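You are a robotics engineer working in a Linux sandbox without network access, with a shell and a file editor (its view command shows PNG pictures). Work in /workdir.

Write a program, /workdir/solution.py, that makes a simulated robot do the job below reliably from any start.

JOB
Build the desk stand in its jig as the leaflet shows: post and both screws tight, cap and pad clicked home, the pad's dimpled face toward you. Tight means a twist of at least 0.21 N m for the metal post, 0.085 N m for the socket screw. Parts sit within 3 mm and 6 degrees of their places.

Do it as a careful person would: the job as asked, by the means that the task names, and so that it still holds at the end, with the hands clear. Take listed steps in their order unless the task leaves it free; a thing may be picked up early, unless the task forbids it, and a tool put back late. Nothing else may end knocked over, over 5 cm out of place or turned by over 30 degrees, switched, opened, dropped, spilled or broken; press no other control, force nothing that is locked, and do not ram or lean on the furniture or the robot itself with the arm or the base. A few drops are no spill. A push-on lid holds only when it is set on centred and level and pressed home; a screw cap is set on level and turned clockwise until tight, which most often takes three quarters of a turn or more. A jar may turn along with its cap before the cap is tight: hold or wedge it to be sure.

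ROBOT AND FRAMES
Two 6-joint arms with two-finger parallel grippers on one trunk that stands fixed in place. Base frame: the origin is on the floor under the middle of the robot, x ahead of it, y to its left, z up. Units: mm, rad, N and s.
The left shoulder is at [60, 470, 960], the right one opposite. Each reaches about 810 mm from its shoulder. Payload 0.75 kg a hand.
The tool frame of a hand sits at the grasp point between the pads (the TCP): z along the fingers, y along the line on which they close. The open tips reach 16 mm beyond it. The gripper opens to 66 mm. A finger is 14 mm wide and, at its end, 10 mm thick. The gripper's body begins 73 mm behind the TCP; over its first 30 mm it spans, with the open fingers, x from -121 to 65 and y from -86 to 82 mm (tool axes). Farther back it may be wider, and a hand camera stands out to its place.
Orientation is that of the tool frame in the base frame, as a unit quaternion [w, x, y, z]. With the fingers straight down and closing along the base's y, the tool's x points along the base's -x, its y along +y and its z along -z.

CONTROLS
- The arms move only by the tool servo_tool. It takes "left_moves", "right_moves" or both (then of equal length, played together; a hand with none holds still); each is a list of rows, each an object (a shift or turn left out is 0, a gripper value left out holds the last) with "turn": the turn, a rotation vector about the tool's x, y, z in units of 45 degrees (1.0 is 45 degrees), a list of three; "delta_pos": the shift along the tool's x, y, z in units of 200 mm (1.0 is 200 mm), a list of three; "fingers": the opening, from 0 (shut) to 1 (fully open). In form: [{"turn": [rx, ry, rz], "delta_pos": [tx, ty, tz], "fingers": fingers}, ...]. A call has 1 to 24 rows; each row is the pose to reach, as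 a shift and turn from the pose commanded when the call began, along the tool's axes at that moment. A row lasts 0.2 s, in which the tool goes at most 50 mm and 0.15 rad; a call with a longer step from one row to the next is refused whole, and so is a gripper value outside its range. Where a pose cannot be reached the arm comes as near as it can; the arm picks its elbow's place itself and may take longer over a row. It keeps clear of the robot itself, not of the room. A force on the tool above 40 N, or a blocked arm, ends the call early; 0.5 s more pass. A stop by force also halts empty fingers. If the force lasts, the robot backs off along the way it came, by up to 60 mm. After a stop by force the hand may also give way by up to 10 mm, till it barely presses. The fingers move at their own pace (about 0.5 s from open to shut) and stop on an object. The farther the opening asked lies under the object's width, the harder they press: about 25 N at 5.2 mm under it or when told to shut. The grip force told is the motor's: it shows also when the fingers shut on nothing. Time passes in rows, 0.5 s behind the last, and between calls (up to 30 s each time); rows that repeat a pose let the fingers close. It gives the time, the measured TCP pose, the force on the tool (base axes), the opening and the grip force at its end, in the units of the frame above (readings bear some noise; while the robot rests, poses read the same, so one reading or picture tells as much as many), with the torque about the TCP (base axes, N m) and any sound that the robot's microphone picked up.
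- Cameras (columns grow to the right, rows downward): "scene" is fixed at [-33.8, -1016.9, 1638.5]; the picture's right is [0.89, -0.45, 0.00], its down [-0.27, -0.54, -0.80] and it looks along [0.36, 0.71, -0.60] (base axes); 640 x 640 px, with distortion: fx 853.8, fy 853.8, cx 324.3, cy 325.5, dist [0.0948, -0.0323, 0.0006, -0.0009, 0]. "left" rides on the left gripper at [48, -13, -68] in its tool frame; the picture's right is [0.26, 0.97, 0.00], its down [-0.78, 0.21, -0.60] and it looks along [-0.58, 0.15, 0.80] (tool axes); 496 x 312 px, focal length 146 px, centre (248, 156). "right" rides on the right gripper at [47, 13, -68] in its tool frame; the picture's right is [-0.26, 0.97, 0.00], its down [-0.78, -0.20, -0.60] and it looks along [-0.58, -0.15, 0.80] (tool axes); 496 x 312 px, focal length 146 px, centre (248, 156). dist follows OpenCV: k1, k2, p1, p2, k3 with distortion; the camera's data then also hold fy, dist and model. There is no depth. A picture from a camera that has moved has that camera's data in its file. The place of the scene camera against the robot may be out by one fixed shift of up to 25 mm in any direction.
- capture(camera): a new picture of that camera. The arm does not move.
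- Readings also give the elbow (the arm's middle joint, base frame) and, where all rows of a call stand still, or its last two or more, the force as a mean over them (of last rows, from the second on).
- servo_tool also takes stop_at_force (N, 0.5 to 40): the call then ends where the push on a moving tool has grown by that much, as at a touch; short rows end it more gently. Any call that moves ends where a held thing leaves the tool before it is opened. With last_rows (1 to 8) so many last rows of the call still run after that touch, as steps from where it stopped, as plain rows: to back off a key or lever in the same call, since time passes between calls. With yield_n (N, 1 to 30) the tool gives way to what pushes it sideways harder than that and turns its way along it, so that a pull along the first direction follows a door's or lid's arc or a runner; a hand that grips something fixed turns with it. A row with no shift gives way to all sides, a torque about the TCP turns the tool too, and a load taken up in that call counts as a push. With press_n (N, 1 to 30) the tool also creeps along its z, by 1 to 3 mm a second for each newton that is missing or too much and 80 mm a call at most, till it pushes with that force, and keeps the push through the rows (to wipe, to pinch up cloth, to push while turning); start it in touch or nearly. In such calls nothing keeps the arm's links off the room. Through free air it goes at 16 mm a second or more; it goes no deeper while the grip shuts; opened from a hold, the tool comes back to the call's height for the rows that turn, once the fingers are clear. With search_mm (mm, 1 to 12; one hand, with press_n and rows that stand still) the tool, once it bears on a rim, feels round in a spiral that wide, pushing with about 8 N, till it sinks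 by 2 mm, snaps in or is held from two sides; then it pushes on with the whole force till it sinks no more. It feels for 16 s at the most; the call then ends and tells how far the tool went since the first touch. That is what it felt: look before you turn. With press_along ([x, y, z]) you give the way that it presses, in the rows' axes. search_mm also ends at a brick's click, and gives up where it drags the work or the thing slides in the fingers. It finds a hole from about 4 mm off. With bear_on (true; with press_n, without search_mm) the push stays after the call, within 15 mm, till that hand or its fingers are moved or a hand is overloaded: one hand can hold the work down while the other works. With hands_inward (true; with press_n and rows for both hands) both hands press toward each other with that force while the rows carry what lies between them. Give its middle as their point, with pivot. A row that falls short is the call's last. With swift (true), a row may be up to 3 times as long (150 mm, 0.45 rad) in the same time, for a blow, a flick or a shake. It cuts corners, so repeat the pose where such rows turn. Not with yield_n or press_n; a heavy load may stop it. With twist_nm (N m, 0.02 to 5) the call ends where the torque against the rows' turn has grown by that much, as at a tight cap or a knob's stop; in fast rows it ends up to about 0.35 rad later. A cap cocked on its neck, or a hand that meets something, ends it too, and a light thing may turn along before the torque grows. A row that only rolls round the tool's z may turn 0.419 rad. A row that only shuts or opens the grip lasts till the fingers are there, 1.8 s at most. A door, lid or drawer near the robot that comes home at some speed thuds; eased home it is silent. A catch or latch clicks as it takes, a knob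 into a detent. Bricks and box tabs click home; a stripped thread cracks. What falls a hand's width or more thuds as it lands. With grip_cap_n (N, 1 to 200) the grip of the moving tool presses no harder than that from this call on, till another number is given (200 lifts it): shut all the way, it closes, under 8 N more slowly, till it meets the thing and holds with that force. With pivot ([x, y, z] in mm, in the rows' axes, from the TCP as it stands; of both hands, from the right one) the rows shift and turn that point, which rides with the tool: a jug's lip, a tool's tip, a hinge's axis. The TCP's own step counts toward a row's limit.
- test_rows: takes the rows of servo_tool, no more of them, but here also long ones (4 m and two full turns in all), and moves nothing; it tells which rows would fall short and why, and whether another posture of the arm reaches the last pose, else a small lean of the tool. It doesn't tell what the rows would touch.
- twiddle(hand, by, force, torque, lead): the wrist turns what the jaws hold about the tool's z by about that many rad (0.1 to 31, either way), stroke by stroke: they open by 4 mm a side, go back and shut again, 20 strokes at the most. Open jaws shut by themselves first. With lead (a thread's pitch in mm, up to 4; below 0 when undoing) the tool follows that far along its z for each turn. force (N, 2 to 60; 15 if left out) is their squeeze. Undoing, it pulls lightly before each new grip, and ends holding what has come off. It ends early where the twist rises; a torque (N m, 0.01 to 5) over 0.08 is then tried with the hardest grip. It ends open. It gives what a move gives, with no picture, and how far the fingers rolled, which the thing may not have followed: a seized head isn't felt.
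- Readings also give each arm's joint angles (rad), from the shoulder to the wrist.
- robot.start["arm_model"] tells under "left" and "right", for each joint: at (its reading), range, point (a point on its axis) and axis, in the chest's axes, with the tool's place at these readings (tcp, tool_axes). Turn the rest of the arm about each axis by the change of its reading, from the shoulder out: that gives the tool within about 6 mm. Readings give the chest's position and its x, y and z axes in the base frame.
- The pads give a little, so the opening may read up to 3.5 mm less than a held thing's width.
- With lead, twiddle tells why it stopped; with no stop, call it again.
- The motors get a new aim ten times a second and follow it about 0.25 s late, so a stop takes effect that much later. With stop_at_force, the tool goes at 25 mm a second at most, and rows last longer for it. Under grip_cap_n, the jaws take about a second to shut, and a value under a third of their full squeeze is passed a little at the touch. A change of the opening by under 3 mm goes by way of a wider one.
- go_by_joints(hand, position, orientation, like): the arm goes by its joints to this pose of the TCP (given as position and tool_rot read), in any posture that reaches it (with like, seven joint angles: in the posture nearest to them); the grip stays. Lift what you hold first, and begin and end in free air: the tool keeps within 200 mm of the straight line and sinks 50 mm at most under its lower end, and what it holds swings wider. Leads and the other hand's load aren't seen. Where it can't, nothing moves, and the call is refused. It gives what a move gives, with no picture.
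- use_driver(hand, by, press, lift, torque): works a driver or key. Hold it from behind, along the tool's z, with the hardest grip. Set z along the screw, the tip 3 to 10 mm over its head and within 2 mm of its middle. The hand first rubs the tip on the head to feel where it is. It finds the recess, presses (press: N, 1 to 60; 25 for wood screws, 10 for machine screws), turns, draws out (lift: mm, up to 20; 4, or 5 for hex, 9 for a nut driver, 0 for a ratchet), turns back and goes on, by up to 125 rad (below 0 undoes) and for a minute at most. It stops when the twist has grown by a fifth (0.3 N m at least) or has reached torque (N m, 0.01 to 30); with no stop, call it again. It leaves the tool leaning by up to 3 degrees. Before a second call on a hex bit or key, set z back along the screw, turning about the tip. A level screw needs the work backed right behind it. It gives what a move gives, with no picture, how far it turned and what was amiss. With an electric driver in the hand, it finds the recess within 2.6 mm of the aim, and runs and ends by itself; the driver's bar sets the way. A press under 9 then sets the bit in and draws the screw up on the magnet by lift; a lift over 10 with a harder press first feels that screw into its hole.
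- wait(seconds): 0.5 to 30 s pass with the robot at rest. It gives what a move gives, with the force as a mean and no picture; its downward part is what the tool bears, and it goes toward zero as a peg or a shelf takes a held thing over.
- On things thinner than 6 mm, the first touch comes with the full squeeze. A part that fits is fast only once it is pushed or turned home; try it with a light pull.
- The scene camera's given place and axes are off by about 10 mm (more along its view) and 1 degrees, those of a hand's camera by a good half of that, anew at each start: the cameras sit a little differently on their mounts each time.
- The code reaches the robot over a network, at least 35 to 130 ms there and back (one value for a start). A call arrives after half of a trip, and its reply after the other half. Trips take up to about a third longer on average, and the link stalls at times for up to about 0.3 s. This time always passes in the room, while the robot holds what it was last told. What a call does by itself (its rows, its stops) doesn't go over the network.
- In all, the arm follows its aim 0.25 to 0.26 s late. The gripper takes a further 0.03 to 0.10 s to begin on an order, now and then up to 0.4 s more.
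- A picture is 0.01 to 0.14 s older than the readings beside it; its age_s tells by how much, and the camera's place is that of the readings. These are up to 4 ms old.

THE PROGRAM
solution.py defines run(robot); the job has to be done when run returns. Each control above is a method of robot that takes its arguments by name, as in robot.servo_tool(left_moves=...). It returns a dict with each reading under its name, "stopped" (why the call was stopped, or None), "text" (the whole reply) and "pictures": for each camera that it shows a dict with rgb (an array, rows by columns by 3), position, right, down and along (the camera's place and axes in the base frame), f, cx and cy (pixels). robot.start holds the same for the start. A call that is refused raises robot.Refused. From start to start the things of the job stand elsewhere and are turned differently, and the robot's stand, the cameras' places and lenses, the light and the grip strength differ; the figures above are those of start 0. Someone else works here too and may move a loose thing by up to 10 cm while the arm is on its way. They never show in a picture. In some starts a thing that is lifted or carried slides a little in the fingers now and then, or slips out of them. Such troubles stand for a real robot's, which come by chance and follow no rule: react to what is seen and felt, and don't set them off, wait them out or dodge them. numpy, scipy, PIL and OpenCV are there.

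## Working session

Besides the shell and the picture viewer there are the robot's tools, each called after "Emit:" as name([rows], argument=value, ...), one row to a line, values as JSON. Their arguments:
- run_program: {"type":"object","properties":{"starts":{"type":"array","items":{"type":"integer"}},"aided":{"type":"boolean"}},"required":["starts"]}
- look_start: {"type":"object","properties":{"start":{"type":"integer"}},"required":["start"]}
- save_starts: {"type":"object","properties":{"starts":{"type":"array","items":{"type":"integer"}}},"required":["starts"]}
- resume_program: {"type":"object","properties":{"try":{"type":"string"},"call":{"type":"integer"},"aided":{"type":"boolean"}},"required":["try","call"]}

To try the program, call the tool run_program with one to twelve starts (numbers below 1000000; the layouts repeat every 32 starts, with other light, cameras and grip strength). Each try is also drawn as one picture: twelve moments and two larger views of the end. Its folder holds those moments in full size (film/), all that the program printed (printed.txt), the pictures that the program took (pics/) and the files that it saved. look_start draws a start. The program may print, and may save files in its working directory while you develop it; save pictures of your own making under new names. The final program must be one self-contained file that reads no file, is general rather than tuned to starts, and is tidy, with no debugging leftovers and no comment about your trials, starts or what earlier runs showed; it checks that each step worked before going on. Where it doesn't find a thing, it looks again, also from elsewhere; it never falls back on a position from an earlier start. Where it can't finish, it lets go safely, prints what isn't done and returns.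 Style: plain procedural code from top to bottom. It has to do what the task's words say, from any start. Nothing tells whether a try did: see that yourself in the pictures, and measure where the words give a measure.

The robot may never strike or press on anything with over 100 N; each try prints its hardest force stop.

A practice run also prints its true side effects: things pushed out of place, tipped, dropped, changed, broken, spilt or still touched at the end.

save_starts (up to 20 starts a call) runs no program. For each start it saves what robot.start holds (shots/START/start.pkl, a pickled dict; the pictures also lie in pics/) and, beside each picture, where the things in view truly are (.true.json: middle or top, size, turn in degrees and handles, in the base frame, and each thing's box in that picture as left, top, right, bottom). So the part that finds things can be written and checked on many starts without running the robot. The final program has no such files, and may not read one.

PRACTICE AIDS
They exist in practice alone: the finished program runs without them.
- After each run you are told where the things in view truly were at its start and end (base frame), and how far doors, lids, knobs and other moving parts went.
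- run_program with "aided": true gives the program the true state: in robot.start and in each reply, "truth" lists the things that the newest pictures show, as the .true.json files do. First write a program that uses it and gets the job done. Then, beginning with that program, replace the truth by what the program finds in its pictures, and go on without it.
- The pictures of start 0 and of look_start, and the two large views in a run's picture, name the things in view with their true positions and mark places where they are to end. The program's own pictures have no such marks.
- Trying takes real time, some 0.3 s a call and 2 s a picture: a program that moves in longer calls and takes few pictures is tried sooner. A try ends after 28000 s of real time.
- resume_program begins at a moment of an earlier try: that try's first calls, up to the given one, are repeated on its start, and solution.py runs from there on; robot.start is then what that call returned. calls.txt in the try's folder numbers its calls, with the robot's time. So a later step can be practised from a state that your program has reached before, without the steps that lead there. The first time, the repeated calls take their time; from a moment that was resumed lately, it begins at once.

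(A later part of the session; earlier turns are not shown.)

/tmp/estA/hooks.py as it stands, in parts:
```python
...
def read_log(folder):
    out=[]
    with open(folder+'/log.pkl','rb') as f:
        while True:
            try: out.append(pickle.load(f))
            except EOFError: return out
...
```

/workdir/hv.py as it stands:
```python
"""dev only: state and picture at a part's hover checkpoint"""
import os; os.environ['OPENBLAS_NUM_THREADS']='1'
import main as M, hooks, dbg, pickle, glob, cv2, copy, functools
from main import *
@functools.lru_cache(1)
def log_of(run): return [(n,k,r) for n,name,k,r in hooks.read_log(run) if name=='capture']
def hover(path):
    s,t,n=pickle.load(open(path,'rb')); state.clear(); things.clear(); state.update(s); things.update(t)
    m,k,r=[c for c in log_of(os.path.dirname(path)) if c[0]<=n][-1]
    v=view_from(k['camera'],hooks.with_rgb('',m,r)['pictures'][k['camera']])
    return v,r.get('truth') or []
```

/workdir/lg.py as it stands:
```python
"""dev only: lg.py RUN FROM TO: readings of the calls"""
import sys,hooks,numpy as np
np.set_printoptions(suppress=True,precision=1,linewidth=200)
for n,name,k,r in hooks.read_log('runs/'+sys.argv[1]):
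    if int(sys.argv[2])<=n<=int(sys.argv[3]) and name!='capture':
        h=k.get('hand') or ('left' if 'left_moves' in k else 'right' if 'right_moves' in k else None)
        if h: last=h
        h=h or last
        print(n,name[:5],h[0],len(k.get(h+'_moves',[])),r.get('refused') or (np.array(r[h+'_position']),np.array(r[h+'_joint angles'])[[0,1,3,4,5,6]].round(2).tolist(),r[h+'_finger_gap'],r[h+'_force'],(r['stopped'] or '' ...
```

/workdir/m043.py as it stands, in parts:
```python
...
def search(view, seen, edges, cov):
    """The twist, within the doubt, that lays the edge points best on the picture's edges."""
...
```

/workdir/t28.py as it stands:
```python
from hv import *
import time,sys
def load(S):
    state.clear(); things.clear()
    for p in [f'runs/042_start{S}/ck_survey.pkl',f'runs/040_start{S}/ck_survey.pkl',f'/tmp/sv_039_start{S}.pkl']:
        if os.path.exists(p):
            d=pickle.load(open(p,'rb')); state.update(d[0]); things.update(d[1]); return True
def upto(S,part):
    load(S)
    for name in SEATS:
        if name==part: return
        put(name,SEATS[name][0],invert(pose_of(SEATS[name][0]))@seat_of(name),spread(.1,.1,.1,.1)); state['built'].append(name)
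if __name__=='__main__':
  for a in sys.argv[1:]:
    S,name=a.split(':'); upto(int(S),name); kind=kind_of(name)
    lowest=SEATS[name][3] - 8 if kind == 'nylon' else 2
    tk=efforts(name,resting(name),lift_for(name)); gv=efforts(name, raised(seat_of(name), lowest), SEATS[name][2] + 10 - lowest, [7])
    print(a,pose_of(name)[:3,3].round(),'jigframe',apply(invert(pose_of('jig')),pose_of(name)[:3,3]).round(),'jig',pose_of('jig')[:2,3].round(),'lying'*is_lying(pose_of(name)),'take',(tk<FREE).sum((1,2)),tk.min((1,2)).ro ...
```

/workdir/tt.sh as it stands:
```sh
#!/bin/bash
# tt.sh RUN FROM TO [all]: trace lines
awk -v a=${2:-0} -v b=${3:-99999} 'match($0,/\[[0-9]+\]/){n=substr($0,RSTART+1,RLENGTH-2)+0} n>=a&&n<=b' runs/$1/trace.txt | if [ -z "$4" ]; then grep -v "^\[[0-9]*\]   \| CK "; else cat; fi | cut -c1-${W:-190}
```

View /workdir/v/a.png

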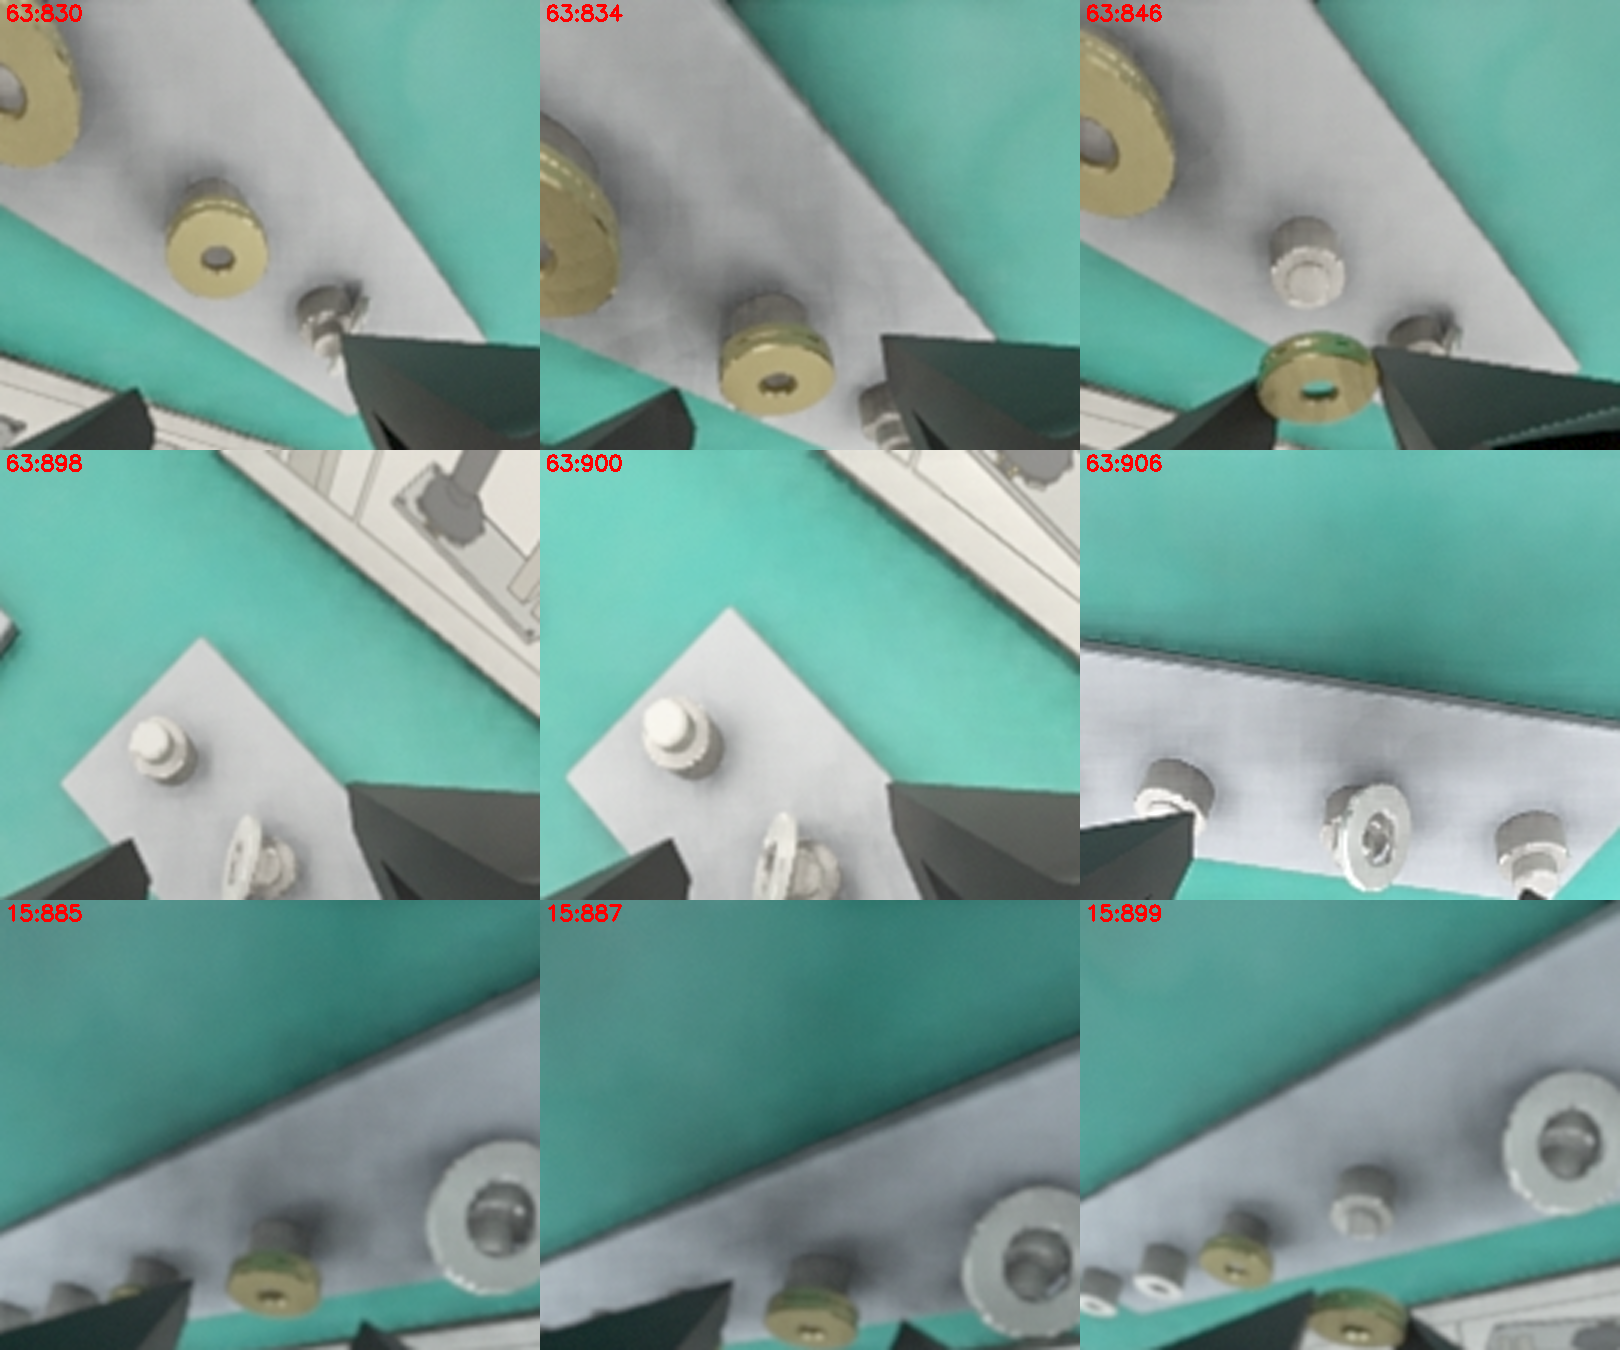

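```bash
cd /workdir; W=200 ./tt.sh 043_start15 200 860 | grep -v "^s[0-9]" | cut -c1-170 | head -100
```

```text
[214] (-0.0 1.5 28.5) lined (1.2 -0.6 26.9) play (0.4 0.9 -0.6 0.2 -0.5 0.2)
[221] glide (-0.0 0.3 8.8)
[228] insert weight2  (-1.1 0.3 0.9) gap 55.0 est[414   5 767] err(-1.5 -1.2 -0.9) tilt 0
[231] shows_seated weight2 True 0.62 lie(0.0 -0.0 0.7 0.1 -0.3 15.1) est[415   5 767] err(-0.4 -1.4 -1.1) tilt 0
[231] let_go weight2 True  est[415   5 767] err(-0.4 -1.4 -1.1) tilt 0
[231] PLAN dome left cost 1.7 tilt 12 w 39  
[235] approach dome True 0.46 est[406 289 750] err(0.7 -0.9 0.0) tilt 0
[244] grasp dome left gap 37.7 F 19.6
[246] pick dome   gap 37.7 est[409 289 776] err(2.5 -0.8 -0.5) tilt 0
[252] bring dome  (0.6 1.3 22.5) gap 37.7 est[415   5 783] err(0.2 -1.5 1.7) tilt 3
[259] (0.6 1.3 22.5) lined (0.7 -0.8 21.3) play (0.1 -0.0 0.1 0.3 0.2 -0.3)
[266] glide (-0.5 0.6 6.6)
[270] insert dome  (-0.8 0.9 1.7) gap 37.6 est[414   5 762] err(-0.9 -1.0 -0.1) tilt 1
[273] shows_seated dome True 0.51 lie(0.1 -0.0 0.6 0.4 -1.1 45.2) est[415   4 761] err(1.0 -1.9 -1.1) tilt 0
[273] let_go dome True  est[415   4 761] err(1.0 -1.9 -1.1) tilt 0
[273] PLAN post left cost 1.0 tilt 12 w 32  
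[277] approach post True 0.42 est[464 377 750] err(1.1 -1.6 -0.0) tilt 0
[286] grasp post left gap 31.4 F 19.8
[287] order servo_tool RuntimeError('the post slipped out') None
[287] !! Trouble: the post slipped out
[293] seen_close post True [464. 377. 750.] 41 41 21 10 7 10 7 12 19 9 9 12 10 10 43  est[466 377 750] err(1.9 -2.6 -0.0) tilt 0
[293] find_again post   est[466 377 750] err(1.9 -2.6 -0.0) tilt 0
[293] PLAN post left cost 1.0 tilt 12 w 32  
[297] approach post True 0.41 est[465 378 750] err(1.0 -2.2 -0.0) tilt 0
[306] grasp post left gap 30.9 F 19.9
[308] pick post   gap 30.9 est[466 379 775] err(1.4 -2.4 -0.7) tilt 0
[312] bring post  (1.2 0.4 18.3) gap 30.9 est[415   4 817] err(1.4 -1.8 -0.5) tilt 1
[340] (1.2 0.4 18.3) lined (1.1 -0.7 13.3) play (0.3 0.1 0.6 -0.2 -0.3 -0.2)
[346] insert post  (0.2 0.1 1.2) gap 30.9 est[415   4 799] err(-0.4 -1.1 -0.6) tilt 0
[349] shows_seated post True 0.44 lie(-0.1 0.2 0.0 -0.8 0.6 60.1) est[415   4 798] err(-0.4 -2.2 -1.7) tilt 0
[349] let_go post True  est[415   4 798] err(-0.4 -2.2 -1.7) tilt 0
[371] stroke 4.86 gap 31.1 F 20 d(-3.7 -1.6 1.6) z 821.9 M 0.06 [('met', [414, 6, 857], 5, 137)]
[390] stroke 4.86 gap 31.6 F 20 d(-4.8 -2.5 0.1) z 822.6 M 0.09 [('met', [415, 6, 857], 5, -140)]
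[409] stroke 4.85 gap 31.8 F 20 d(-3.3 -1.6 0.1) z 821.5 M 0.02 [('met', [414, 6, 856], 5, -55)]
[428] stroke 4.86 gap 31.4 F 20 d(-3.7 -1.9 0.3) z 820.5 M 0.05 [('met', [415, 5, 855], 5, 36)]
[446] stroke 2.57 gap 31.1 F 20 d(0.5 -3.3 1.2) z 819.7 M -0.00 [('met', [414, 6, 854], 5, -113)]
[447] stroke 0.79 gap 31.0 F 20 d(-2.0 -0.8 -0.3) z 820.9 M 0.01 [('met', [415, 6, 854], 5, -158)]
[448] stroke 0.79 gap 31.0 F 20 d(-2.0 0.8 -0.5) z 820.7 M 0.06 [('met', [415, 6, 854], 5, 157)]
[449] stroke 0.71 gap 31.1 F 20 d(-0.2 1.6 -0.5) z 820.2 M 0.05 [('met', [415, 5, 854], 4, 116)]
[467] stroke 0.79 gap 32.0 F 20 d(-0.7 -2.3 1.8) z 818.3 M 0.08 [('met', [413, 3, 854], 4, 71)]
[468] stroke 0.76 gap 31.3 F 20 d(1.9 -1.8 0.3) z 820.1 M 0.39 [('met', [413, 4, 854], 6, 38)]
[473] wind_up 0.290 True 0.39 0.32 0.34 0.32 0.32
[476] tighten post   est[418   2 794] err(-1.4 0.6 -2.1) tilt 3
[476] PLAN sleeve left cost 4.9 tilt 42 w 40  
[480] approach sleeve True 0.52 est[709 222 750] err(3.0 -4.7 -0.0) tilt 0
[495] grasp sleeve left gap 38.4 F 19.9
[497] pick sleeve   gap 38.4 est[706 223 774] err(1.3 -4.8 0.8) tilt 1
[504] bring sleeve  (1.8 0.8 87.1) gap 38.4 est[421   2 881] err(0.1 -2.1 1.2) tilt 2
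[523] (1.8 0.8 87.1) lined (1.0 -0.2 84.4) play (-0.5 0.2 0.2 0.4 -0.1 -0.3)
[530] glide (-0.4 -0.0 58.9)
[533] glide (-0.3 -0.5 44.6)
[536] glide (-0.3 -0.8 31.7)
[539] glide (0.4 -1.0 18.0)
[542] glide (0.2 -1.1 10.1)
[548] (1.7 -2.7 3.7) wiggle 7.0: -0.3 (2.7 -3.4 4.0)
[549] lower sleeve True (4.4 -2.1 2.0) gap 38.4 est[422  -2 796] err(-1.9 -1.9 -2.7) tilt 1
[549] insert sleeve  (4.4 -2.1 2.0) gap 38.4 est[422  -2 796] err(-1.9 -1.9 -2.7) tilt 1
[552] shows_seated sleeve True 0.45 lie(-0.2 1.1 1.8 -0.6 2.7 60.2) est[420   0 797] err(-2.2 0.1 -0.3) tilt 3
[552] let_go sleeve True  est[420   0 797] err(-2.2 0.1 -0.3) tilt 3
[552] PLAN collar right cost 3.9 tilt 24 w 42  
[557] approach collar True 0.51 est[ 404 -387  750] err(-3.9 -1.8 0.0) tilt 0 yaw 27/27
[566] grasp collar right gap 40.9 F 20.2
[568] pick collar   gap 40.9 est[ 406 -386  776] err(-4.2 -1.3 -0.5) tilt 0 yaw 27/28
[573] bring collar  (-1.6 -0.5 38.2) gap 40.9 est[419  -1 915] err(-1.1 -1.7 0.9) tilt 1 yaw -91/-90
[584] (-1.6 -0.5 38.2) lined (-0.3 -0.2 32.9) play (0.3 -1.0 0.3 0.2 0.8 0.4)
[587] enter collar True (-1.7 1.6 25.2) gap 40.9 est[419   1 902] err(-0.8 -0.8 0.9) tilt 1 yaw -90/-89
[590] glide (-1.4 1.2 11.9)
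[598] (-0.9 3.9 3.5) wiggle 7.0: -0.3 (-1.5 7.0 3.8)
[599] lower collar True (0.2 3.8 4.1) gap 40.9 est[420   4 881] err(0.6 -2.3 0.9) tilt 1 yaw -89/-88
[599] insert collar  (0.2 3.8 4.1) gap 40.9 est[420   4 881] err(0.6 -2.3 0.9) tilt 1 yaw -89/-88
[602] shows_seated collar True 0.53 lie(-1.3 0.2 -0.5 2.0 1.2 1.2) est[420   4 876] err(-0.7 -4.0 0.3) tilt 4 yaw -89/-89
[602] let_go collar True  est[420   4 876] err(-0.7 -4.0 0.3) tilt 4 yaw -89/-89
[602] PLAN cap right cost 3.9 tilt 24 w 39.2  
[607] approach cap True 0.64 est[ 314 -323  750] err(-2.8 -0.0 0.0) tilt 0
[616] grasp cap right gap 38.2 F 20.5
[618] pick cap   gap 38.2 est[ 316 -321  776] err(-3.4 0.0 0.1) tilt 0
[623] bring cap  (-0.9 -1.4 15.1) gap 37.8 est[419   2 912] err(-2.2 -1.9 1.3) tilt 1
[651] (-0.9 -1.4 15.1) lined (-1.0 -2.1 11.2) play (0.2 -0.6 1.0 0.6 -0.4 -0.2)
[655] (1.5 1.3 10.3) wiggle 7.0: 0.1 (2.9 1.7 10.2)
[675] (1.9 -0.1 10.0) lined (-1.3 -1.3 10.1) play (0.3 -0.3 0.4 -0.3 -0.9 0.2)
s-13:-0.7 [695] press_home cap True (7.4 6.5 4.6) gap 38.0 est[429  12 902] err(0.0 -0.9 -0.1) tilt 1
[695] insert cap  (7.4 6.5 4.6) gap 38.0 est[429  12 902] err(0.0 -0.9 -0.1) tilt 1
[698] shows_seated cap True 0.67 lie(-1.8 0.9 0.0 1.1 -1.7 -104.9) est[424   9 897] err(-3.9 -2.3 -4.7) tilt 0
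[698] let_go cap True  est[424   9 897] err(-3.9 -2.3 -4.7) tilt 0
[704] approach cap True 0.39 est[427   8 902] err(-1.3 -2.8 0.2) tilt 0
[707] grasp cap left gap 37.8 F 20.0
[721] PLAN nylon1 left cost 6.2 tilt 30 w 24  
[725] approach nylon1 True 0.40 est[592  96 766] err(1.0 -3.0 0.0) tilt 0
[743] grasp nylon1 left gap 23.5 F 4.3
[745] pick nylon1   gap 23.5 est[593  96 793] err(1.0 -3.2 0.6) tilt 1
[749] bring nylon1  (1.9 -0.6 28.2) gap 23.5 est[421 -43 918] err(0.1 -1.5 1.6) tilt 3
[777] (1.9 -0.6 28.2) lined (1.2 -0.7 20.9) play (-0.7 0.1 -0.8 2.2 1.9 -1.9)
[784] shows_seated nylon1 True 0.49 lie(0.1 -0.2 0.3 0.3 -0.4 -44.0) est[421 -42 891] err(0.7 -2.4 0.8) tilt 3
[785] shows_seated nylon1 True 0.52 lie(0.1 -0.3 0.0 0.3 -0.3 -45.3) est[421 -42 891] err(0.5 -2.5 0.9) tilt 3
[785] let_go nylon1 True  est[421 -42 891] err(0.5 -2.5 0.9) tilt 3
[785] centre collar   est[424   8 879] err(1.1 -1.9 1.3) tilt 3 yaw -93/-92
[785] PLAN arm right cost 3.9 tilt 12 w 17.5  
[791] approach arm True 0.45 est[ 612 -228  750] err(-3.0 -2.9 -0.0) tilt 0 yaw 147/147
[797] grasp arm right gap 17.1 F 20.2
[799] pick arm   gap 17.1 est[ 612 -228  776] err(-2.9 -1.9 0.6) tilt 0 yaw 147/147
```

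```bash
cd /workdir; cat > tv.py <<'EOF'
"""dev: tv.py RUN A B key,key : truth over calls (changes only)"""
import sys,hooks
last=None
for n,name,k,r in hooks.read_log('runs/'+sys.argv[1]):
    if int(sys.argv[2])<=n<=int(sys.argv[3]) and r.get('truth'):
        t=[(t['name'][:5],[round(c) for c in t['centre']],t['tilt'],int(t['yaw'])) for t in r['truth'] if any(k in t['name'] for k in sys.argv[4].split(','))]
        if t!=last and t: print(n,name[:5],t)
        last=t
EOF
python tv.py 043_start15 340 480 foot,metal,dome | head -40; ./tt.sh 043_start15 349 372 all | cut -c1-150; python lg.py 043_start15 349 373 | cut -c1-150
```

```text
340 captu [('foot ', [409, 6, 784], 0, -90), ('base ', [414, 6, 778], 0, -125), ('metal', [414, 5, 868], 1, 56)]
341 go_by [('foot ', [409, 6, 784], 0, -90), ('base ', [414, 6, 778], 0, -125), ('metal', [413, 6, 861], 1, 56)]
342 wait [('foot ', [409, 6, 784], 0, -90), ('base ', [414, 6, 778], 0, -125), ('metal', [414, 6, 860], 1, 56)]
343 go_by [('foot ', [409, 6, 785], 1, -90), ('base ', [414, 6, 779], 1, -125), ('metal', [414, 6, 856], 1, 56)]
344 wait [('foot ', [409, 6, 784], 1, -90), ('base ', [414, 6, 779], 1, -125), ('metal', [414, 6, 856], 1, 56)]
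345 go_by [('foot ', [409, 6, 784], 0, -90), ('base ', [414, 6, 778], 0, -125), ('metal', [415, 5, 855], 0, 56)]
347 servo [('foot ', [409, 6, 784], 0, -90), ('base ', [415, 6, 778], 0, -125), ('metal', [415, 6, 855], 0, 56)]
355 servo [('foot ', [409, 5, 784], 0, -90), ('base ', [415, 6, 778], 0, -125), ('metal', [415, 5, 855], 0, 56)]
362 wait [('foot ', [409, 5, 784], 0, -90), ('base ', [415, 5, 778], 0, -125), ('metal', [415, 5, 855], 0, 56)]
365 wait [('foot ', [409, 5, 784], 0, -90), ('base ', [415, 5, 778], 0, -125), ('metal', [416, 5, 855], 0, 56)]
367 go_by [('foot ', [410, 5, 784], 0, -90), ('base ', [415, 5, 778], 0, -125), ('metal', [416, 5, 855], 0, 56)]
369 servo [('foot ', [409, 5, 784], 0, -90), ('base ', [414, 5, 779], 0, -126), ('metal', [414, 5, 856], 1, 55)]
370 servo [('foot ', [410, 3, 787], 5, -95), ('base ', [416, 2, 782], 5, -130), ('metal', [413, 7, 858], 5, -105)]
371 servo [('foot ', [410, 2, 787], 5, -96), ('base ', [417, 1, 782], 5, -131), ('metal', [414, 6, 857], 5, 137)]
372 servo [('foot ', [412, 3, 786], 3, -94), ('base ', [418, 3, 780], 3, -129), ('metal', [416, 5, 856], 3, 139)]
377 go_by [('foot ', [412, 3, 786], 2, -94), ('base ', [418, 3, 780], 2, -129), ('metal', [416, 5, 856], 2, 139)]
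379 go_by [('foot ', [412, 3, 786], 3, -94), ('base ', [418, 3, 780], 3, -129), ('metal', [416, 5, 856], 3, 139)]
380 go_by [('foot ', [412, 3, 786], 2, -94), ('base ', [418, 2, 780], 2, -129), ('metal', [416, 4, 856], 2, 139)]
382 go_by [('foot ', [412, 3, 786], 3, -94), ('base ', [418, 2, 780], 3, -129), ('metal', [416, 4, 856], 3, 138)]
383 go_by [('foot ', [413, 2, 786], 2, -94), ('base ', [418, 2, 780], 2, -129), ('metal', [416, 4, 856], 2, 138)]
384 wait [('foot ', [413, 2, 786], 2, -94), ('base ', [419, 2, 780], 2, -129), ('metal', [417, 4, 856], 2, 138)]
385 go_by [('foot ', [413, 2, 786], 3, -94), ('base ', [419, 2, 780], 3, -129), ('metal', [417, 4, 856], 3, 138)]
386 go_by [('foot ', [413, 2, 786], 2, -94), ('base ', [419, 2, 780], 2, -129), ('metal', [417, 4, 856], 2, 138)]
388 servo [('foot ', [412, 3, 786], 3, -93), ('base ', [417, 2, 780], 3, -129), ('metal', [415, 5, 856], 3, 139)]
389 servo [('foot ', [411, 2, 788], 6, -97), ('base ', [417, 1, 783], 6, -132), ('metal', [413, 7, 858], 6, -25)]
390 servo [('foot ', [412, 1, 787], 5, -97), ('base ', [417, 0, 782], 5, -132), ('metal', [415, 6, 857], 5, -140)]
391 servo [('foot ', [413, 1, 786], 3, -95), ('base ', [418, 1, 780], 3, -131), ('metal', [417, 3, 855], 3, -138)]
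392 servo [('foot ', [412, 4, 786], 2, -93), ('base ', [417, 4, 780], 2, -128), ('metal', [415, 6, 855], 2, -133)]
396 go_by [('foot ', [412, 4, 786], 2, -93), ('base ', [417, 4, 780], 2, -128), ('metal', [416, 6, 855], 2, -133)]
397 wait [('foot ', [412, 4, 786], 2, -93), ('base ', [417, 3, 780], 2, -128), ('metal', [416, 5, 855], 2, -133)]
398 go_by [('foot ', [412, 4, 786], 2, -93), ('base ', [417, 3, 780], 2, -128), ('metal', [416, 6, 855], 3, -133)]
399 go_by [('foot ', [412, 3, 786], 2, -93), ('base ', [417, 3, 780], 2, -128), ('metal', [416, 5, 855], 2, -133)]
400 wait [('foot ', [412, 3, 786], 2, -93), ('base ', [418, 3, 780], 2, -128), ('metal', [416, 5, 855], 2, -133)]
401 go_by [('foot ', [412, 3, 786], 3, -93), ('base ', [418, 3, 780], 3, -128), ('metal', [416, 5, 855], 3, -133)]
402 go_by [('foot ', [412, 3, 786], 3, -93), ('base ', [418, 3, 780], 3, -128), ('metal', [416, 5, 855], 2, -133)]
403 wait [('foot ', [412, 3, 786], 2, -93), ('base ', [418, 3, 780], 2, -128), ('metal', [416, 5, 855], 2, -133)]
404 go_by [('foot ', [412, 3, 786], 3, -93), ('base ', [418, 3, 780], 3, -128), ('metal', [416, 5, 855], 3, -133)]
405 go_by [('foot ', [412, 3, 786], 2, -93), ('base ', [418, 3, 780], 2, -128), ('metal', [416, 5, 855], 2, -133)]
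407 servo [('foot ', [411, 3, 786], 3, -93), ('base ', [417, 3, 780], 3, -129), ('metal', [415, 5, 855], 3, -134)]
408 servo [('foot ', [411, 2, 787], 5, -96), ('base ', [416, 1, 782], 5, -131), ('metal', [413, 7, 856], 5, 60)]
[349]   look l post:0.44
[349] shows_seated post True 0.44 lie(-0.1 0.2 0.0 -0.8 0.6 60.1) est[415   4 798] err(-0.4 -2.2 -1.7) tilt 0
[349] let_go post True  est[415   4 798] err(-0.4 -2.2 -1.7) tilt 0
[352]   look l post:0.51
[354]   look l post:0.49
[356]   look l post:0.42
[368]   settle 4 (-1.2 -1.0 2.6) trim (0.9 4.4 -5.0) stretch 574
[371] stroke 4.86 gap 31.1 F 20 d(-3.7 -1.6 1.6) z 821.9 M 0.06 [('met', [414, 6, 857], 5, 137)]
350 servo l 24 (array([410.5,  14.8, 949.8]), [0.91, 0.86, 0.58, 0.0, 1.65, 2.52], 45.8, [-5.8, 7.5, -1.5], '')
351 servo l 1 (array([410.5,  14.8, 949.8]), [0.91, 0.86, 0.58, 0.0, 1.65, 2.52], 45.8, [-5.7, 7.7, -1.6], '')
353 servo l 6 (array([413.3,   9.7, 930.5]), [0.92, 0.89, 0.6, 0.0, 1.6, 2.52], 45.8, [-3.2, 4.5, 0.6], '')
355 servo l 15 (array([414.9,   7.2, 839. ]), [0.92, 0.93, 0.82, 0.0, 1.33, 2.52], 41.9, [-1.2, 1.0, 7.9], '')
357 go_by l 0 (array([414.8,   6.8, 850.2]), [0.92, 0.92, 0.81, -0.02, 1.35, 2.54], 41.9, [1.8, -2.3, -3.0], '')
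358 go_by l 0 (array([414.9,   6.4, 839. ]), [0.92, 0.93, 0.82, 0.01, 1.33, 2.52], 41.9, [0.3, -1.0, 8.9], '')
359 wait l 0 (array([414.9,   6.3, 839. ]), [0.92, 0.93, 0.82, 0.01, 1.33, 2.52], 41.9, [0.1, -1.3, 6.8], '')
360 go_by l 0 (array([416.2,   9.7, 847.9]), [0.92, 0.92, 0.82, -0.02, 1.35, 2.54], 41.9, [2.4, -2.6, -2.6], '')
361 go_by l 0 (array([415.4,   7.5, 838.8]), [0.92, 0.92, 0.84, 0.0, 1.31, 2.52], 41.9, [-0.1, -2.2, 11.3], '')
362 wait l 0 (array([415.4,   7.4, 838.9]), [0.92, 0.92, 0.84, 0.0, 1.31, 2.52], 41.9, [0.2, -1.7, 9.0], '')
363 go_by l 0 (array([416.1,  10.8, 845.1]), [0.92, 0.91, 0.83, -0.02, 1.34, 2.53], 41.9, [3.0, -2.4, -4.2], '')
364 go_by l 0 (array([416. ,   7.9, 838.8]), [0.92, 0.92, 0.84, 0.0, 1.31, 2.52], 41.9, [0.2, -1.4, 12.1], '')
365 wait l 0 (array([416.1,   7.5, 838.8]), [0.92, 0.92, 0.84, 0.0, 1.31, 2.52], 41.9, [1.3, -3.9, 12.2], '')
366 go_by l 0 (array([415.4,  11.4, 842.9]), [0.92, 0.91, 0.84, -0.02, 1.33, 2.54], 41.9, [2.0, -1.6, -4.4], '')
367 go_by l 0 (array([414.1,   8.4, 838.7]), [0.92, 0.91, 0.85, 0.0, 1.31, 2.52], 41.9, [-4.1, 4.0, 10.4], '')
368 wait l 0 (array([414.2,   7.6, 838.7]), [0.92, 0.91, 0.85, 0.0, 1.31, 2.52], 41.9, [-1.6, 0.7, 12.6], '')
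369 servo l 2 (array([416.1,   8.5, 839.1]), [0.91, 0.91, 0.85, 0.01, 1.3, 2.52], 33.0, [0.4, 0.7, 12.1], '')
370 servo l 20 (array([415.5,   6.3, 841.7]), [0.91, 0.91, 0.84, 0.01, 1.31, -0.28], 31.1, [5.3, -5.8, 10.3], '')
371 servo l 14 (array([413.6,   7.9, 840.7]), [0.92, 0.91, 0.85, 0.01, 1.31, -2.34], 31.1, [1.4, -1.5, 10.3], '')
372 servo l 2 (array([413.7,   7.7, 840.6]), [0.92, 0.91, 0.85, 0.01, 1.31, -2.34], 42.1, [4.2, -5.1, 0.4], '')
373 servo l 9 (array([413.7,   8. , 840.7]), [0.92, 0.91, 0.85, 0.01, 1.31, 0.64], 42.1, [-1.9, 1.9, -2.1], '')Exception ignored on flushing sys.stdout:
BrokenPipeError: [Errno 32] Broken pipe
```

```bash
cd /workdir; for d in runs/039_start* runs/042_start* runs/043_start*; do f=$d/trace.txt; [ -f $f ] || continue; echo -n "${d#runs/}: "; awk '/let_go post/{p=1} p&&/settle/&&!s{s=1; printf "%s %s | ", $NF, $0~/trim/?"":""} p&&/stroke/&&n<4{n++; match($0,/d\([^)]*\) z [0-9.]*/); d=substr($0,RSTART,RLENGTH); match($0,/.met., \[[^]]*\], [0-9]+/); printf "%s %s; ", d, substr($0,RSTART+7,RLENGTH-7)} /tighten post/{exit}' $f; echo; done | cut -c1-230; echo; for d in runs/04[023]_start*; do grep -h -m1 "^\[[0-9]*\] grasp" $d/trace.txt | awk '{printf "%s ", $NF}'; done
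```

```text
039_start0: 567  | d(0.8 2.1 -0.8) z 858.8 [415, -45, 855], 0; d(1.0 1.3 -0.5) z 858.1 [415, -45, 854], 0; d(0.8 1.4 -0.7) z 858.9 [416, -45, 854], 0; d(0.3 2.3 -0.8) z 857.6 [416, -45, 853], 0; 
039_start1: 566  | d(0.4 -1.2 -1.5) z 858.8 [364, 5, 854], 0; d(-0.8 -1.0 -1.0) z 858.3 [364, 5, 853], 0; d(-1.1 -1.5 -1.1) z 858.3 [365, 5, 852], 0; d(-1.6 -1.7 -1.0) z 858.4 [365, 5, 852], 0; 
039_start10: 569  | d(1.3 -2.0 -0.6) z 862.3 [415, -44, 855], 0; d(0.5 0.7 -0.2) z 856.4 [415, -44, 854], 0; d(1.7 -1.2 -0.3) z 858.0 [415, -44, 854], 0; d(1.6 -0.7 -0.6) z 858.3 [416, -44, 853], 0; 
039_start11: 567  | d(-0.8 -0.9 -0.6) z 858.5 [415, -44, 855], 0; d(-1.1 -1.0 -0.6) z 859.0 [415, -45, 854], 0; d(-1.0 -1.8 -0.5) z 857.8 [415, -45, 854], 0; d(-1.2 -0.7 -0.4) z 857.2 [415, -45, 853], 0; 
039_start2: 522  | d(-0.2 -0.6 -1.0) z 859.5 [365, 55, 854], 0; d(-0.2 -0.1 -1.0) z 858.9 [365, 55, 854], 0; d(0.4 0.6 -0.7) z 858.7 [364, 55, 853], 0; d(0.2 0.3 -1.0) z 858.5 [365, 55, 852], 0; 
039_start4: 537  | d(1.4 -1.1 -0.6) z 859.7 [365, -44, 855], 0; d(1.1 -1.2 -0.2) z 858.9 [365, -44, 854], 0; d(0.6 -0.6 -0.3) z 858.7 [365, -44, 854], 0; d(0.8 -1.1 -0.2) z 858.6 [365, -45, 853], 0; 
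039_start6: 574  | d(-0.0 -0.8 -0.4) z 858.8 [415, -45, 855], 0; d(0.4 -1.4 -0.4) z 859.1 [416, -44, 854], 0; d(-0.4 -0.4 -0.7) z 858.5 [415, -45, 854], 0; d(0.1 -0.9 -0.6) z 858.5 [415, -45, 853], 0; 
039_start7: 565  | d(-0.2 -1.5 -0.8) z 859.3 [415, -44, 855], 0; d(-0.2 -1.7 -0.8) z 859.1 [415, -44, 854], 0; d(-0.0 -1.6 -0.8) z 859.0 [415, -44, 854], 0; d(0.7 -2.6 -0.7) z 858.6 [415, -44, 853], 0; 
039_start9: 537  | d(1.5 -1.3 -0.5) z 860.8 [365, -44, 857], 2; d(1.1 -2.2 -0.4) z 860.5 [365, -43, 857], 2; d(1.6 -2.4 -1.2) z 859.6 [366, -44, 855], 2; d(0.7 -2.2 -0.8) z 860.0 [365, -45, 855], 2; 
042_start22: 574  | d(-0.1 -1.9 -0.8) z 860.1 [416, -44, 855], 0; d(0.3 -2.3 -0.9) z 860.1 [416, -44, 854], 0; d(0.2 -1.4 -0.7) z 858.0 [416, -44, 853], 0; d(0.2 -2.0 -0.7) z 858.9 [416, -44, 853], 0; 
042_start23: 525  | d(0.6 -1.2 -0.9) z 859.3 [365, 54, 854], 0; d(-0.8 -1.0 -0.8) z 859.0 [365, 55, 854], 0; d(-1.0 -1.2 -0.8) z 858.6 [364, 55, 852], 0; d(0.2 -0.2 -1.0) z 858.7 [364, 55, 852], 0; 
042_start24: 568  | d(0.8 -1.9 -0.4) z 859.8 [416, -44, 855], 0; d(1.0 -1.9 -0.4) z 858.6 [416, -44, 854], 0; d(0.5 -1.9 -0.5) z 860.2 [416, -44, 854], 0; d(0.7 -3.5 -0.5) z 859.5 [416, -44, 853], 1; 
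042_start25: 
042_start26: 565  | d(0.6 -0.8 -0.4) z 858.2 [415, -45, 855], 0; d(1.0 -1.4 -0.4) z 858.6 [416, -45, 854], 0; d(0.3 -1.0 -0.7) z 858.8 [415, -46, 854], 0; d(0.4 -1.0 -0.5) z 858.6 [415, -46, 853], 0; 
042_start27: 501  | d(-1.0 0.8 -0.6) z 860.7 [365, -95, 855], 0; d(-0.3 -1.2 -0.3) z 860.6 [366, -94, 854], 0; d(-1.2 0.2 -0.2) z 860.2 [365, -96, 854], 1; d(-0.7 -0.5 -0.2) z 860.1 [365, -96, 853], 0; 
042_start28: 496  | d(0.7 -0.3 -0.6) z 859.6 [365, -95, 855], 0; d(-0.0 0.6 -0.3) z 858.6 [365, -96, 854], 0; d(0.0 -0.1 -0.4) z 859.0 [365, -95, 854], 0; d(-0.2 -0.5 -0.2) z 858.8 [364, -96, 853], 1; 
042_start29: 561  | d(0.1 -1.0 -1.3) z 859.3 [365, 5, 854], 0; d(-0.1 -0.4 -1.2) z 859.1 [365, 5, 854], 0; d(-1.1 -0.7 -1.1) z 858.2 [364, 5, 853], 0; d(-1.1 -0.6 -1.5) z 858.7 [365, 5, 852], 0; 
042_start30: 
042_start31: 564  | d(-0.7 -0.8 -1.1) z 858.4 [365, 5, 854], 0; d(-0.7 -0.9 -1.1) z 857.9 [365, 5, 853], 0; d(-1.0 -0.1 -0.9) z 858.2 [365, 5, 853], 0; d(-0.9 -1.0 -0.9) z 857.1 [365, 4, 851], 0; 
043_start12: 536  | d(0.3 -0.7 -0.8) z 858.4 [364, -45, 855], 0; d(0.4 -0.8 -0.4) z 858.5 [364, -45, 854], 0; d(0.4 -0.1 -0.3) z 858.1 [365, -45, 854], 0; d(0.6 -0.5 -0.4) z 857.7 [365, -45, 853], 0; 
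043_start13: 528  | d(0.1 0.1 -0.6) z 859.4 [415, -95, 855], 0; d(-0.1 0.4 -0.7) z 860.1 [414, -95, 854], 0; d(0.4 0.4 -0.9) z 860.4 [415, -95, 853], 0; d(-0.0 1.0 -0.6) z 859.8 [415, -95, 853], 0; 
043_start15: 574  | d(-3.7 -1.6 1.6) z 821.9 [414, 6, 857], 5; d(-4.8 -2.5 0.1) z 822.6 [415, 6, 857], 5; d(-3.3 -1.6 0.1) z 821.5 [414, 6, 856], 5; d(-3.7 -1.9 0.3) z 820.5 [415, 5, 855], 5; 
043_start18: 564  | d(-0.5 -0.9 -0.5) z 858.9 [415, -44, 855], 0; d(-1.1 1.1 -0.7) z 859.1 [415, -45, 854], 0; d(-0.8 1.2 -0.3) z 857.9 [414, -45, 854], 0; d(-0.5 0.2 -0.4) z 858.5 [415, -45, 853], 0; 
043_start33: 
043_start42: 569  | d(-0.3 0.7 -0.7) z 859.7 [415, -44, 855], 0; d(-0.6 2.5 -0.7) z 859.2 [414, -45, 854], 0; d(-0.5 1.8 -0.8) z 859.2 [415, -46, 853], 0; d(-0.1 1.8 -0.7) z 858.9 [415, -46, 853], 0; 
043_start54: 571  | d(0.2 -0.7 -0.4) z 859.0 [415, -45, 855], 0; d(0.2 -0.7 -0.6) z 859.9 [415, -45, 854], 0; d(0.6 -1.5 -0.5) z 858.4 [415, -44, 854], 0; d(0.5 -0.5 -0.4) z 857.8 [415, -45, 853], 0; 
043_start60: 496  | d(-0.1 -0.4 -0.4) z 859.8 [366, -94, 855], 0; d(-0.7 -0.5 -0.9) z 860.0 [365, -94, 854], 0; d(0.2 0.6 -0.4) z 859.8 [365, -94, 854], 1; d(1.3 -1.2 -0.4) z 859.1 [366, -95, 853], 0; 
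043_start62: 569  | d(0.2 -1.6 -0.6) z 858.7 [416, -44, 855], 0; d(-0.1 -0.6 -0.7) z 859.4 [415, -45, 854], 0; d(0.2 -1.8 -0.4) z 859.5 [416, -44, 854], 0; d(0.6 -1.3 -0.5) z 859.1 [416, -44, 853], 0; 
043_start63: 563  | d(-0.4 -1.4 -1.5) z 860.2 [365, 5, 854], 0; d(-0.4 -1.6 -1.0) z 859.6 [365, 5, 853], 0; d(-1.0 -2.2 -0.7) z 857.9 [365, 5, 853], 0; d(-1.7 -2.3 -0.9) z 858.8 [365, 5, 851], 0; 

3.7 9.8 5.6 4.1 9.3 7.0 4.9 8.2 8.1 3.5 32.6 32.2 32.9 32.7 33.0 29.7 32.6 21.2 20.1 33.0 31.8 32.7 20.1 33.0 33.2 20.7 29.7 32.8 33.2 22.9 
```

```bash
cd /workdir; cat > t32.py <<'EOF'
from t28 import *
import re,collections
for S in range(32):
    for p in [f'runs/042_start{S}/ck_survey.pkl',f'runs/040_start{S}/ck_survey.pkl',f'/tmp/sv_039_start{S}.pkl']:
        if os.path.exists(p):
            d=pickle.load(open(p,'rb')); print(S,d[1]['jig']['pose'][:2,3].round().astype(int),end='; '); break
print()
rows=[]
for f in glob.glob('runs/04[23]_start*/trace.txt'):
    for l in open(f):
        m=re.search(r'settle (\d+) \((.*?)\) trim .* stretch (\d+)',l)
        if m: v=np.array(m[2].split(),float); rows.append((int(m[3]),int(m[1]),np.hypot(*v[:2]),abs(v[2])))
rows=np.array(rows)
for a,b in ((0,480),(480,520),(520,550),(550,565),(565,575),(575,582),(582,588),(588,600)):
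    r=rows[(rows[:,0]>=a)&(rows[:,0]<b)]
    if len(r): print(a,b,len(r),'tries %.1f'%r[:,1].mean(),'side',np.percentile(r[:,2],[50,90]).round(1),'z',np.percentile(r[:,3],[50,90]).round(1))
EOF
python t32.py;  W=200 ./tt.sh 043_start33 200 460 | grep -v "^s[0-9]" | cut -c1-170 | head -40
```

```text
0 [415 -46]; 1 [362   5]; 2 [360  59]; 3 [363 -95]; 4 [362 -41]; 5 [367 -47]; 6 [418 -37]; 7 [411 -44]; 8 [358   8]; 9 [363 -45]; 10 [415 -42]; 11 [414 -43]; 12 [363 -44]; 13 [416 -98]; 14 [415 -39]; 15 [413   5]; 16 [367   8]; 17 [362 -90]; 18 [403 -38]; 19 [367 -91]; 20 [358 -44]; 21 [361  58]; 22 [420 -39]; 23 [363  56]; 24 [410 -40]; 25 [365 -92]; 26 [414 -45]; 27 [370 -94]; 28 [359 -93]; 29 [355   7]; 30 [419 -43]; 31 [364  10]; 
0 480 411 tries 1.6 side [0.4 0.8] z [0.3 0.8]
480 520 218 tries 1.4 side [0.4 0.8] z [0.3 0.8]
520 550 377 tries 1.7 side [0.4 0.8] z [0.4 1. ]
550 565 372 tries 1.9 side [0.4 0.9] z [0.5 1.5]
565 575 220 tries 1.9 side [0.4 1. ] z [0.6 1.8]
575 582 60 tries 2.1 side [0.4 0.7] z [0.4 1.6]
582 588 7 tries 2.0 side [0.2 0.4] z [0.3 0.5]
588 600 4 tries 2.2 side [0.4 0.8] z [0.4 0.4]
[208] lower weight1 True (-0.1 0.6 0.4) gap 54.2 est[363   4 762] err(-1.9 -1.9 -0.1) tilt 1
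[208] insert weight1  (-0.1 0.6 0.4) gap 54.2 est[363   4 762] err(-1.9 -1.9 -0.1) tilt 1
[211] shows_seated weight1 True 0.67 lie(-0.1 0.0 0.3 -0.1 0.0 -14.5) est[363   4 762] err(-1.7 -2.2 -0.2) tilt 0
[211] let_go weight1 True  est[363   4 762] err(-1.7 -2.2 -0.2) tilt 0
[211] PLAN weight2 left cost 3.0 tilt 6 w 56  
[215] approach weight2 True 0.39 est[465 177 766] err(-0.2 -2.8 -0.1) tilt 0
[224] grasp weight2 left gap 55.1 F 33.3
[226] pick weight2   gap 55.1 est[465 178 790] err(-0.3 -3.3 0.9) tilt 0
[231] order servo_tool RuntimeError('the weight2 slipped out') None
[231] !! Trouble: the weight2 slipped out
[236] shows_seated weight2 False 0.32 lie(-0.1 -0.3 -0.7 0.3 -0.9 0.4) est[363   4 766] err(-0.2 0.8 -1.6) tilt 35
[238] shows_seated weight2 False 0.29 lie(-0.1 -0.3 -0.5 2.4 -0.6 0.6) est[363   4 767] err(0.0 0.7 -1.4) tilt 35
[242] seen_close weight2 False [363.   4. 792.] 27 33 32 37 37 35  
[261] seen_close weight2 False [378.  24. 754.] 44 23  
[266] seen_close weight2 False [356.  18. 768.] 20 14  
[271] seen_close weight2 False [366. -16. 758.] 26 22  
[323] seen_close weight2 False [ 530. -528.  762.] 20 15  
[328] seen_close weight2 True [382. -16. 754.] 58 39  est[386 -11 753] err(19.8 -16.3 -9.1) tilt 0
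[328] find_again weight2   est[386 -11 753] err(19.8 -16.3 -9.1) tilt 0
[328] PLAN weight2 right cost 25.1 tilt 42 w 56  relay [290. 150.]
[332] approach weight2 False 0.00 est[386 -11 753] err(20.0 -16.2 -8.8) tilt 0
[337] seen_close weight2 False [386. -11. 753.] 41 22  
[353] seen_close weight2 False [382.  -3. 758.] 30 0  
[360] seen_close weight2 False [376.  19. 762.] 41 21  
[364] seen_close weight2 False [352. -13. 768.] 20 18  
[417] seen_close weight2 False [380.  14. 758.] 41 24  
[422] seen_close weight2 False [ 530. -528.  762.] 18 12  
[428] seen_close weight2 False [384. -14. 754.] 38 15  
[433] seen_close weight2 False [ 426. -526.  768.] 19 16  
[437] seen_close weight2 False [ 328. -524.  768.] 18 14  
[441] seen_close weight2 False [ 300. -454.  750.] 9 17  
[446] seen_close weight2 False [ 380. -526.  750.] 11 8  
[449] !! ENOUGH time
```

```bash
cd /workdir; python tv.py 043_start33 226 450 steel | head -20; ./tt.sh 043_start33 226 240 all | cut -c1-150; python lg.py 043_start33 226 236 | cut -c1-200; R=043 T=steel C="(150,20,350,190)" S=2 N=4 python mp.py 33:228 33:230 33:236 33:238 33:240 33:242 33:261 33:328
```

```text
226 captu [('steel', [365, 6, 765], 0, -103), ('steel', [465, 181, 793], 0, -90)]
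227 servo [('steel', [365, 6, 765], 0, -103), ('steel', [363, 6, 835], 1, -90)]
229 servo [('steel', [365, 6, 765], 0, -103), ('steel', [364, 7, 812], 39, -87)]
231 servo [('steel', [365, 4, 765], 0, -103), ('steel', [363, 3, 792], 38, -73)]
232 servo [('steel', [364, 5, 765], 0, -103), ('steel', [363, 3, 792], 35, -74)]
254 servo [('steel', [365, 5, 765], 0, -103), ('steel', [363, 5, 792], 35, -78)]
255 servo [('steel', [365, 4, 765], 0, -103), ('steel', [363, 5, 792], 36, -78)]
256 captu [('steel', [365, 4, 765], 0, -103), ('steel', [363, 5, 792], 37, -78)]
257 servo [('steel', [365, 4, 765], 0, -103), ('steel', [363, 5, 792], 35, -79)]
260 servo [('steel', [365, 4, 765], 0, -103), ('steel', [363, 5, 792], 35, -81)]
262 servo [('steel', [365, 4, 765], 0, -103), ('steel', [363, 5, 792], 33, -80)]
324 servo [('steel', [365, 4, 765], 0, -103), ('steel', [366, 6, 792], 36, -71)]
327 servo [('steel', [366, 5, 765], 0, -103), ('steel', [366, 5, 771], 0, -78)]
[226]   look l weight2:0.41 in(4.0 -0.0 17.3) lean(0.1 -0.0) 
[226] pick weight2   gap 55.1 est[465 178 790] err(-0.3 -3.3 0.9) tilt 0
[228]   look l weight2:0.44 in(3.8 -0.1 17.2) lean(1.5 -0.6) (-2.8 1.0 64.9)
[230]   look l weight2:0.11 in(3.8 -0.1 17.2) lean(1.1 -0.1) (-1.2 0.3 50.0)
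[231] order servo_tool RuntimeError('the weight2 slipped out') None
[231] !! Trouble: the weight2 slipped out
[236]   look l weight2:0.32
[236] shows_seated weight2 False 0.32 lie(-0.1 -0.3 -0.7 0.3 -0.9 0.4) est[363   4 766] err(-0.2 0.8 -1.6) tilt 35
[238]   look l 
[238]   look l weight2:0.29
[238] shows_seated weight2 False 0.29 lie(-0.1 -0.3 -0.5 2.4 -0.6 0.6) est[363   4 767] err(0.0 0.7 -1.4) tilt 35
[240]   look l 
227 servo l 19 (array([365.7,   6.8, 850.4]), [1.0, 0.77, 1.08, -0.03, 1.21, 0.2], 55.1, [0.3, -2.0, 2.7], '')
229 servo l 6 (array([366.6,   6.4, 835.4]), [1.0, 0.79, 1.11, -0.03, 1.16, 0.21], 54.3, [0.2, 0.0, 0.9], '')
231 servo l 7 (array([373.1,  10.9, 817.2]), [0.98, 0.81, 1.12, -0.04, 1.12, 0.21], 23.9, [-0.4, 3.8, -2.1], 'stopped in row 5 (left hand): the held thing left the tool; the commanded pose is now the 
232 servo l 2 (array([372.9,  11.1, 817.2]), [0.98, 0.81, 1.12, -0.04, 1.12, 0.21], 29.6, [0.8, -1.1, 1.0], '')
233 go_by l 0 (array([372.7,  11.7, 817.3]), [0.98, 0.81, 1.12, -0.04, 1.13, 0.21], 29.6, [-3.2, 4.6, -1.8], '')
234 wait l 0 (array([372.8,  11.6, 817.6]), [0.98, 0.81, 1.12, -0.04, 1.13, 0.21], 29.6, [-2.7, 4.5, -1.2], '')
235 servo l 7 (array([374.2,  10. , 853.6]), [0.98, 0.77, 1.08, -0.04, 1.2, 0.21], 29.6, [2.9, -4.6, -3.5], '')
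043_start33 228 [('steel wei', [365, 6, 765], 0, -103), ('steel wei', [363, 6, 835], 1, -90)]
043_start33 230 [('steel wei', [365, 6, 765], 0, -103), ('steel wei', [364, 7, 812], 39, -87)]
043_start33 236 [('steel wei', [364, 5, 765], 0, -103), ('steel wei', [363, 3, 792], 35, -74)]
043_start33 238 [('steel wei', [364, 5, 765], 0, -103), ('steel wei', [363, 3, 792], 35, -74)]
043_start33 240 [('steel wei', [364, 5, 765], 0, -103), ('steel wei', [363, 3, 792], 35, -74)]
043_start33 242 [('steel wei', [364, 5, 765], 0, -103), ('steel wei', [363, 3, 792], 35, -74)]
043_start33 261 [('steel wei', [365, 4, 765], 0, -103), ('steel wei', [363, 5, 792], 35, -81)]
043_start33 328 [('steel wei', [366, 5, 765], 0, -103), ('steel wei', [366, 5, 771], 0, -78)]
```

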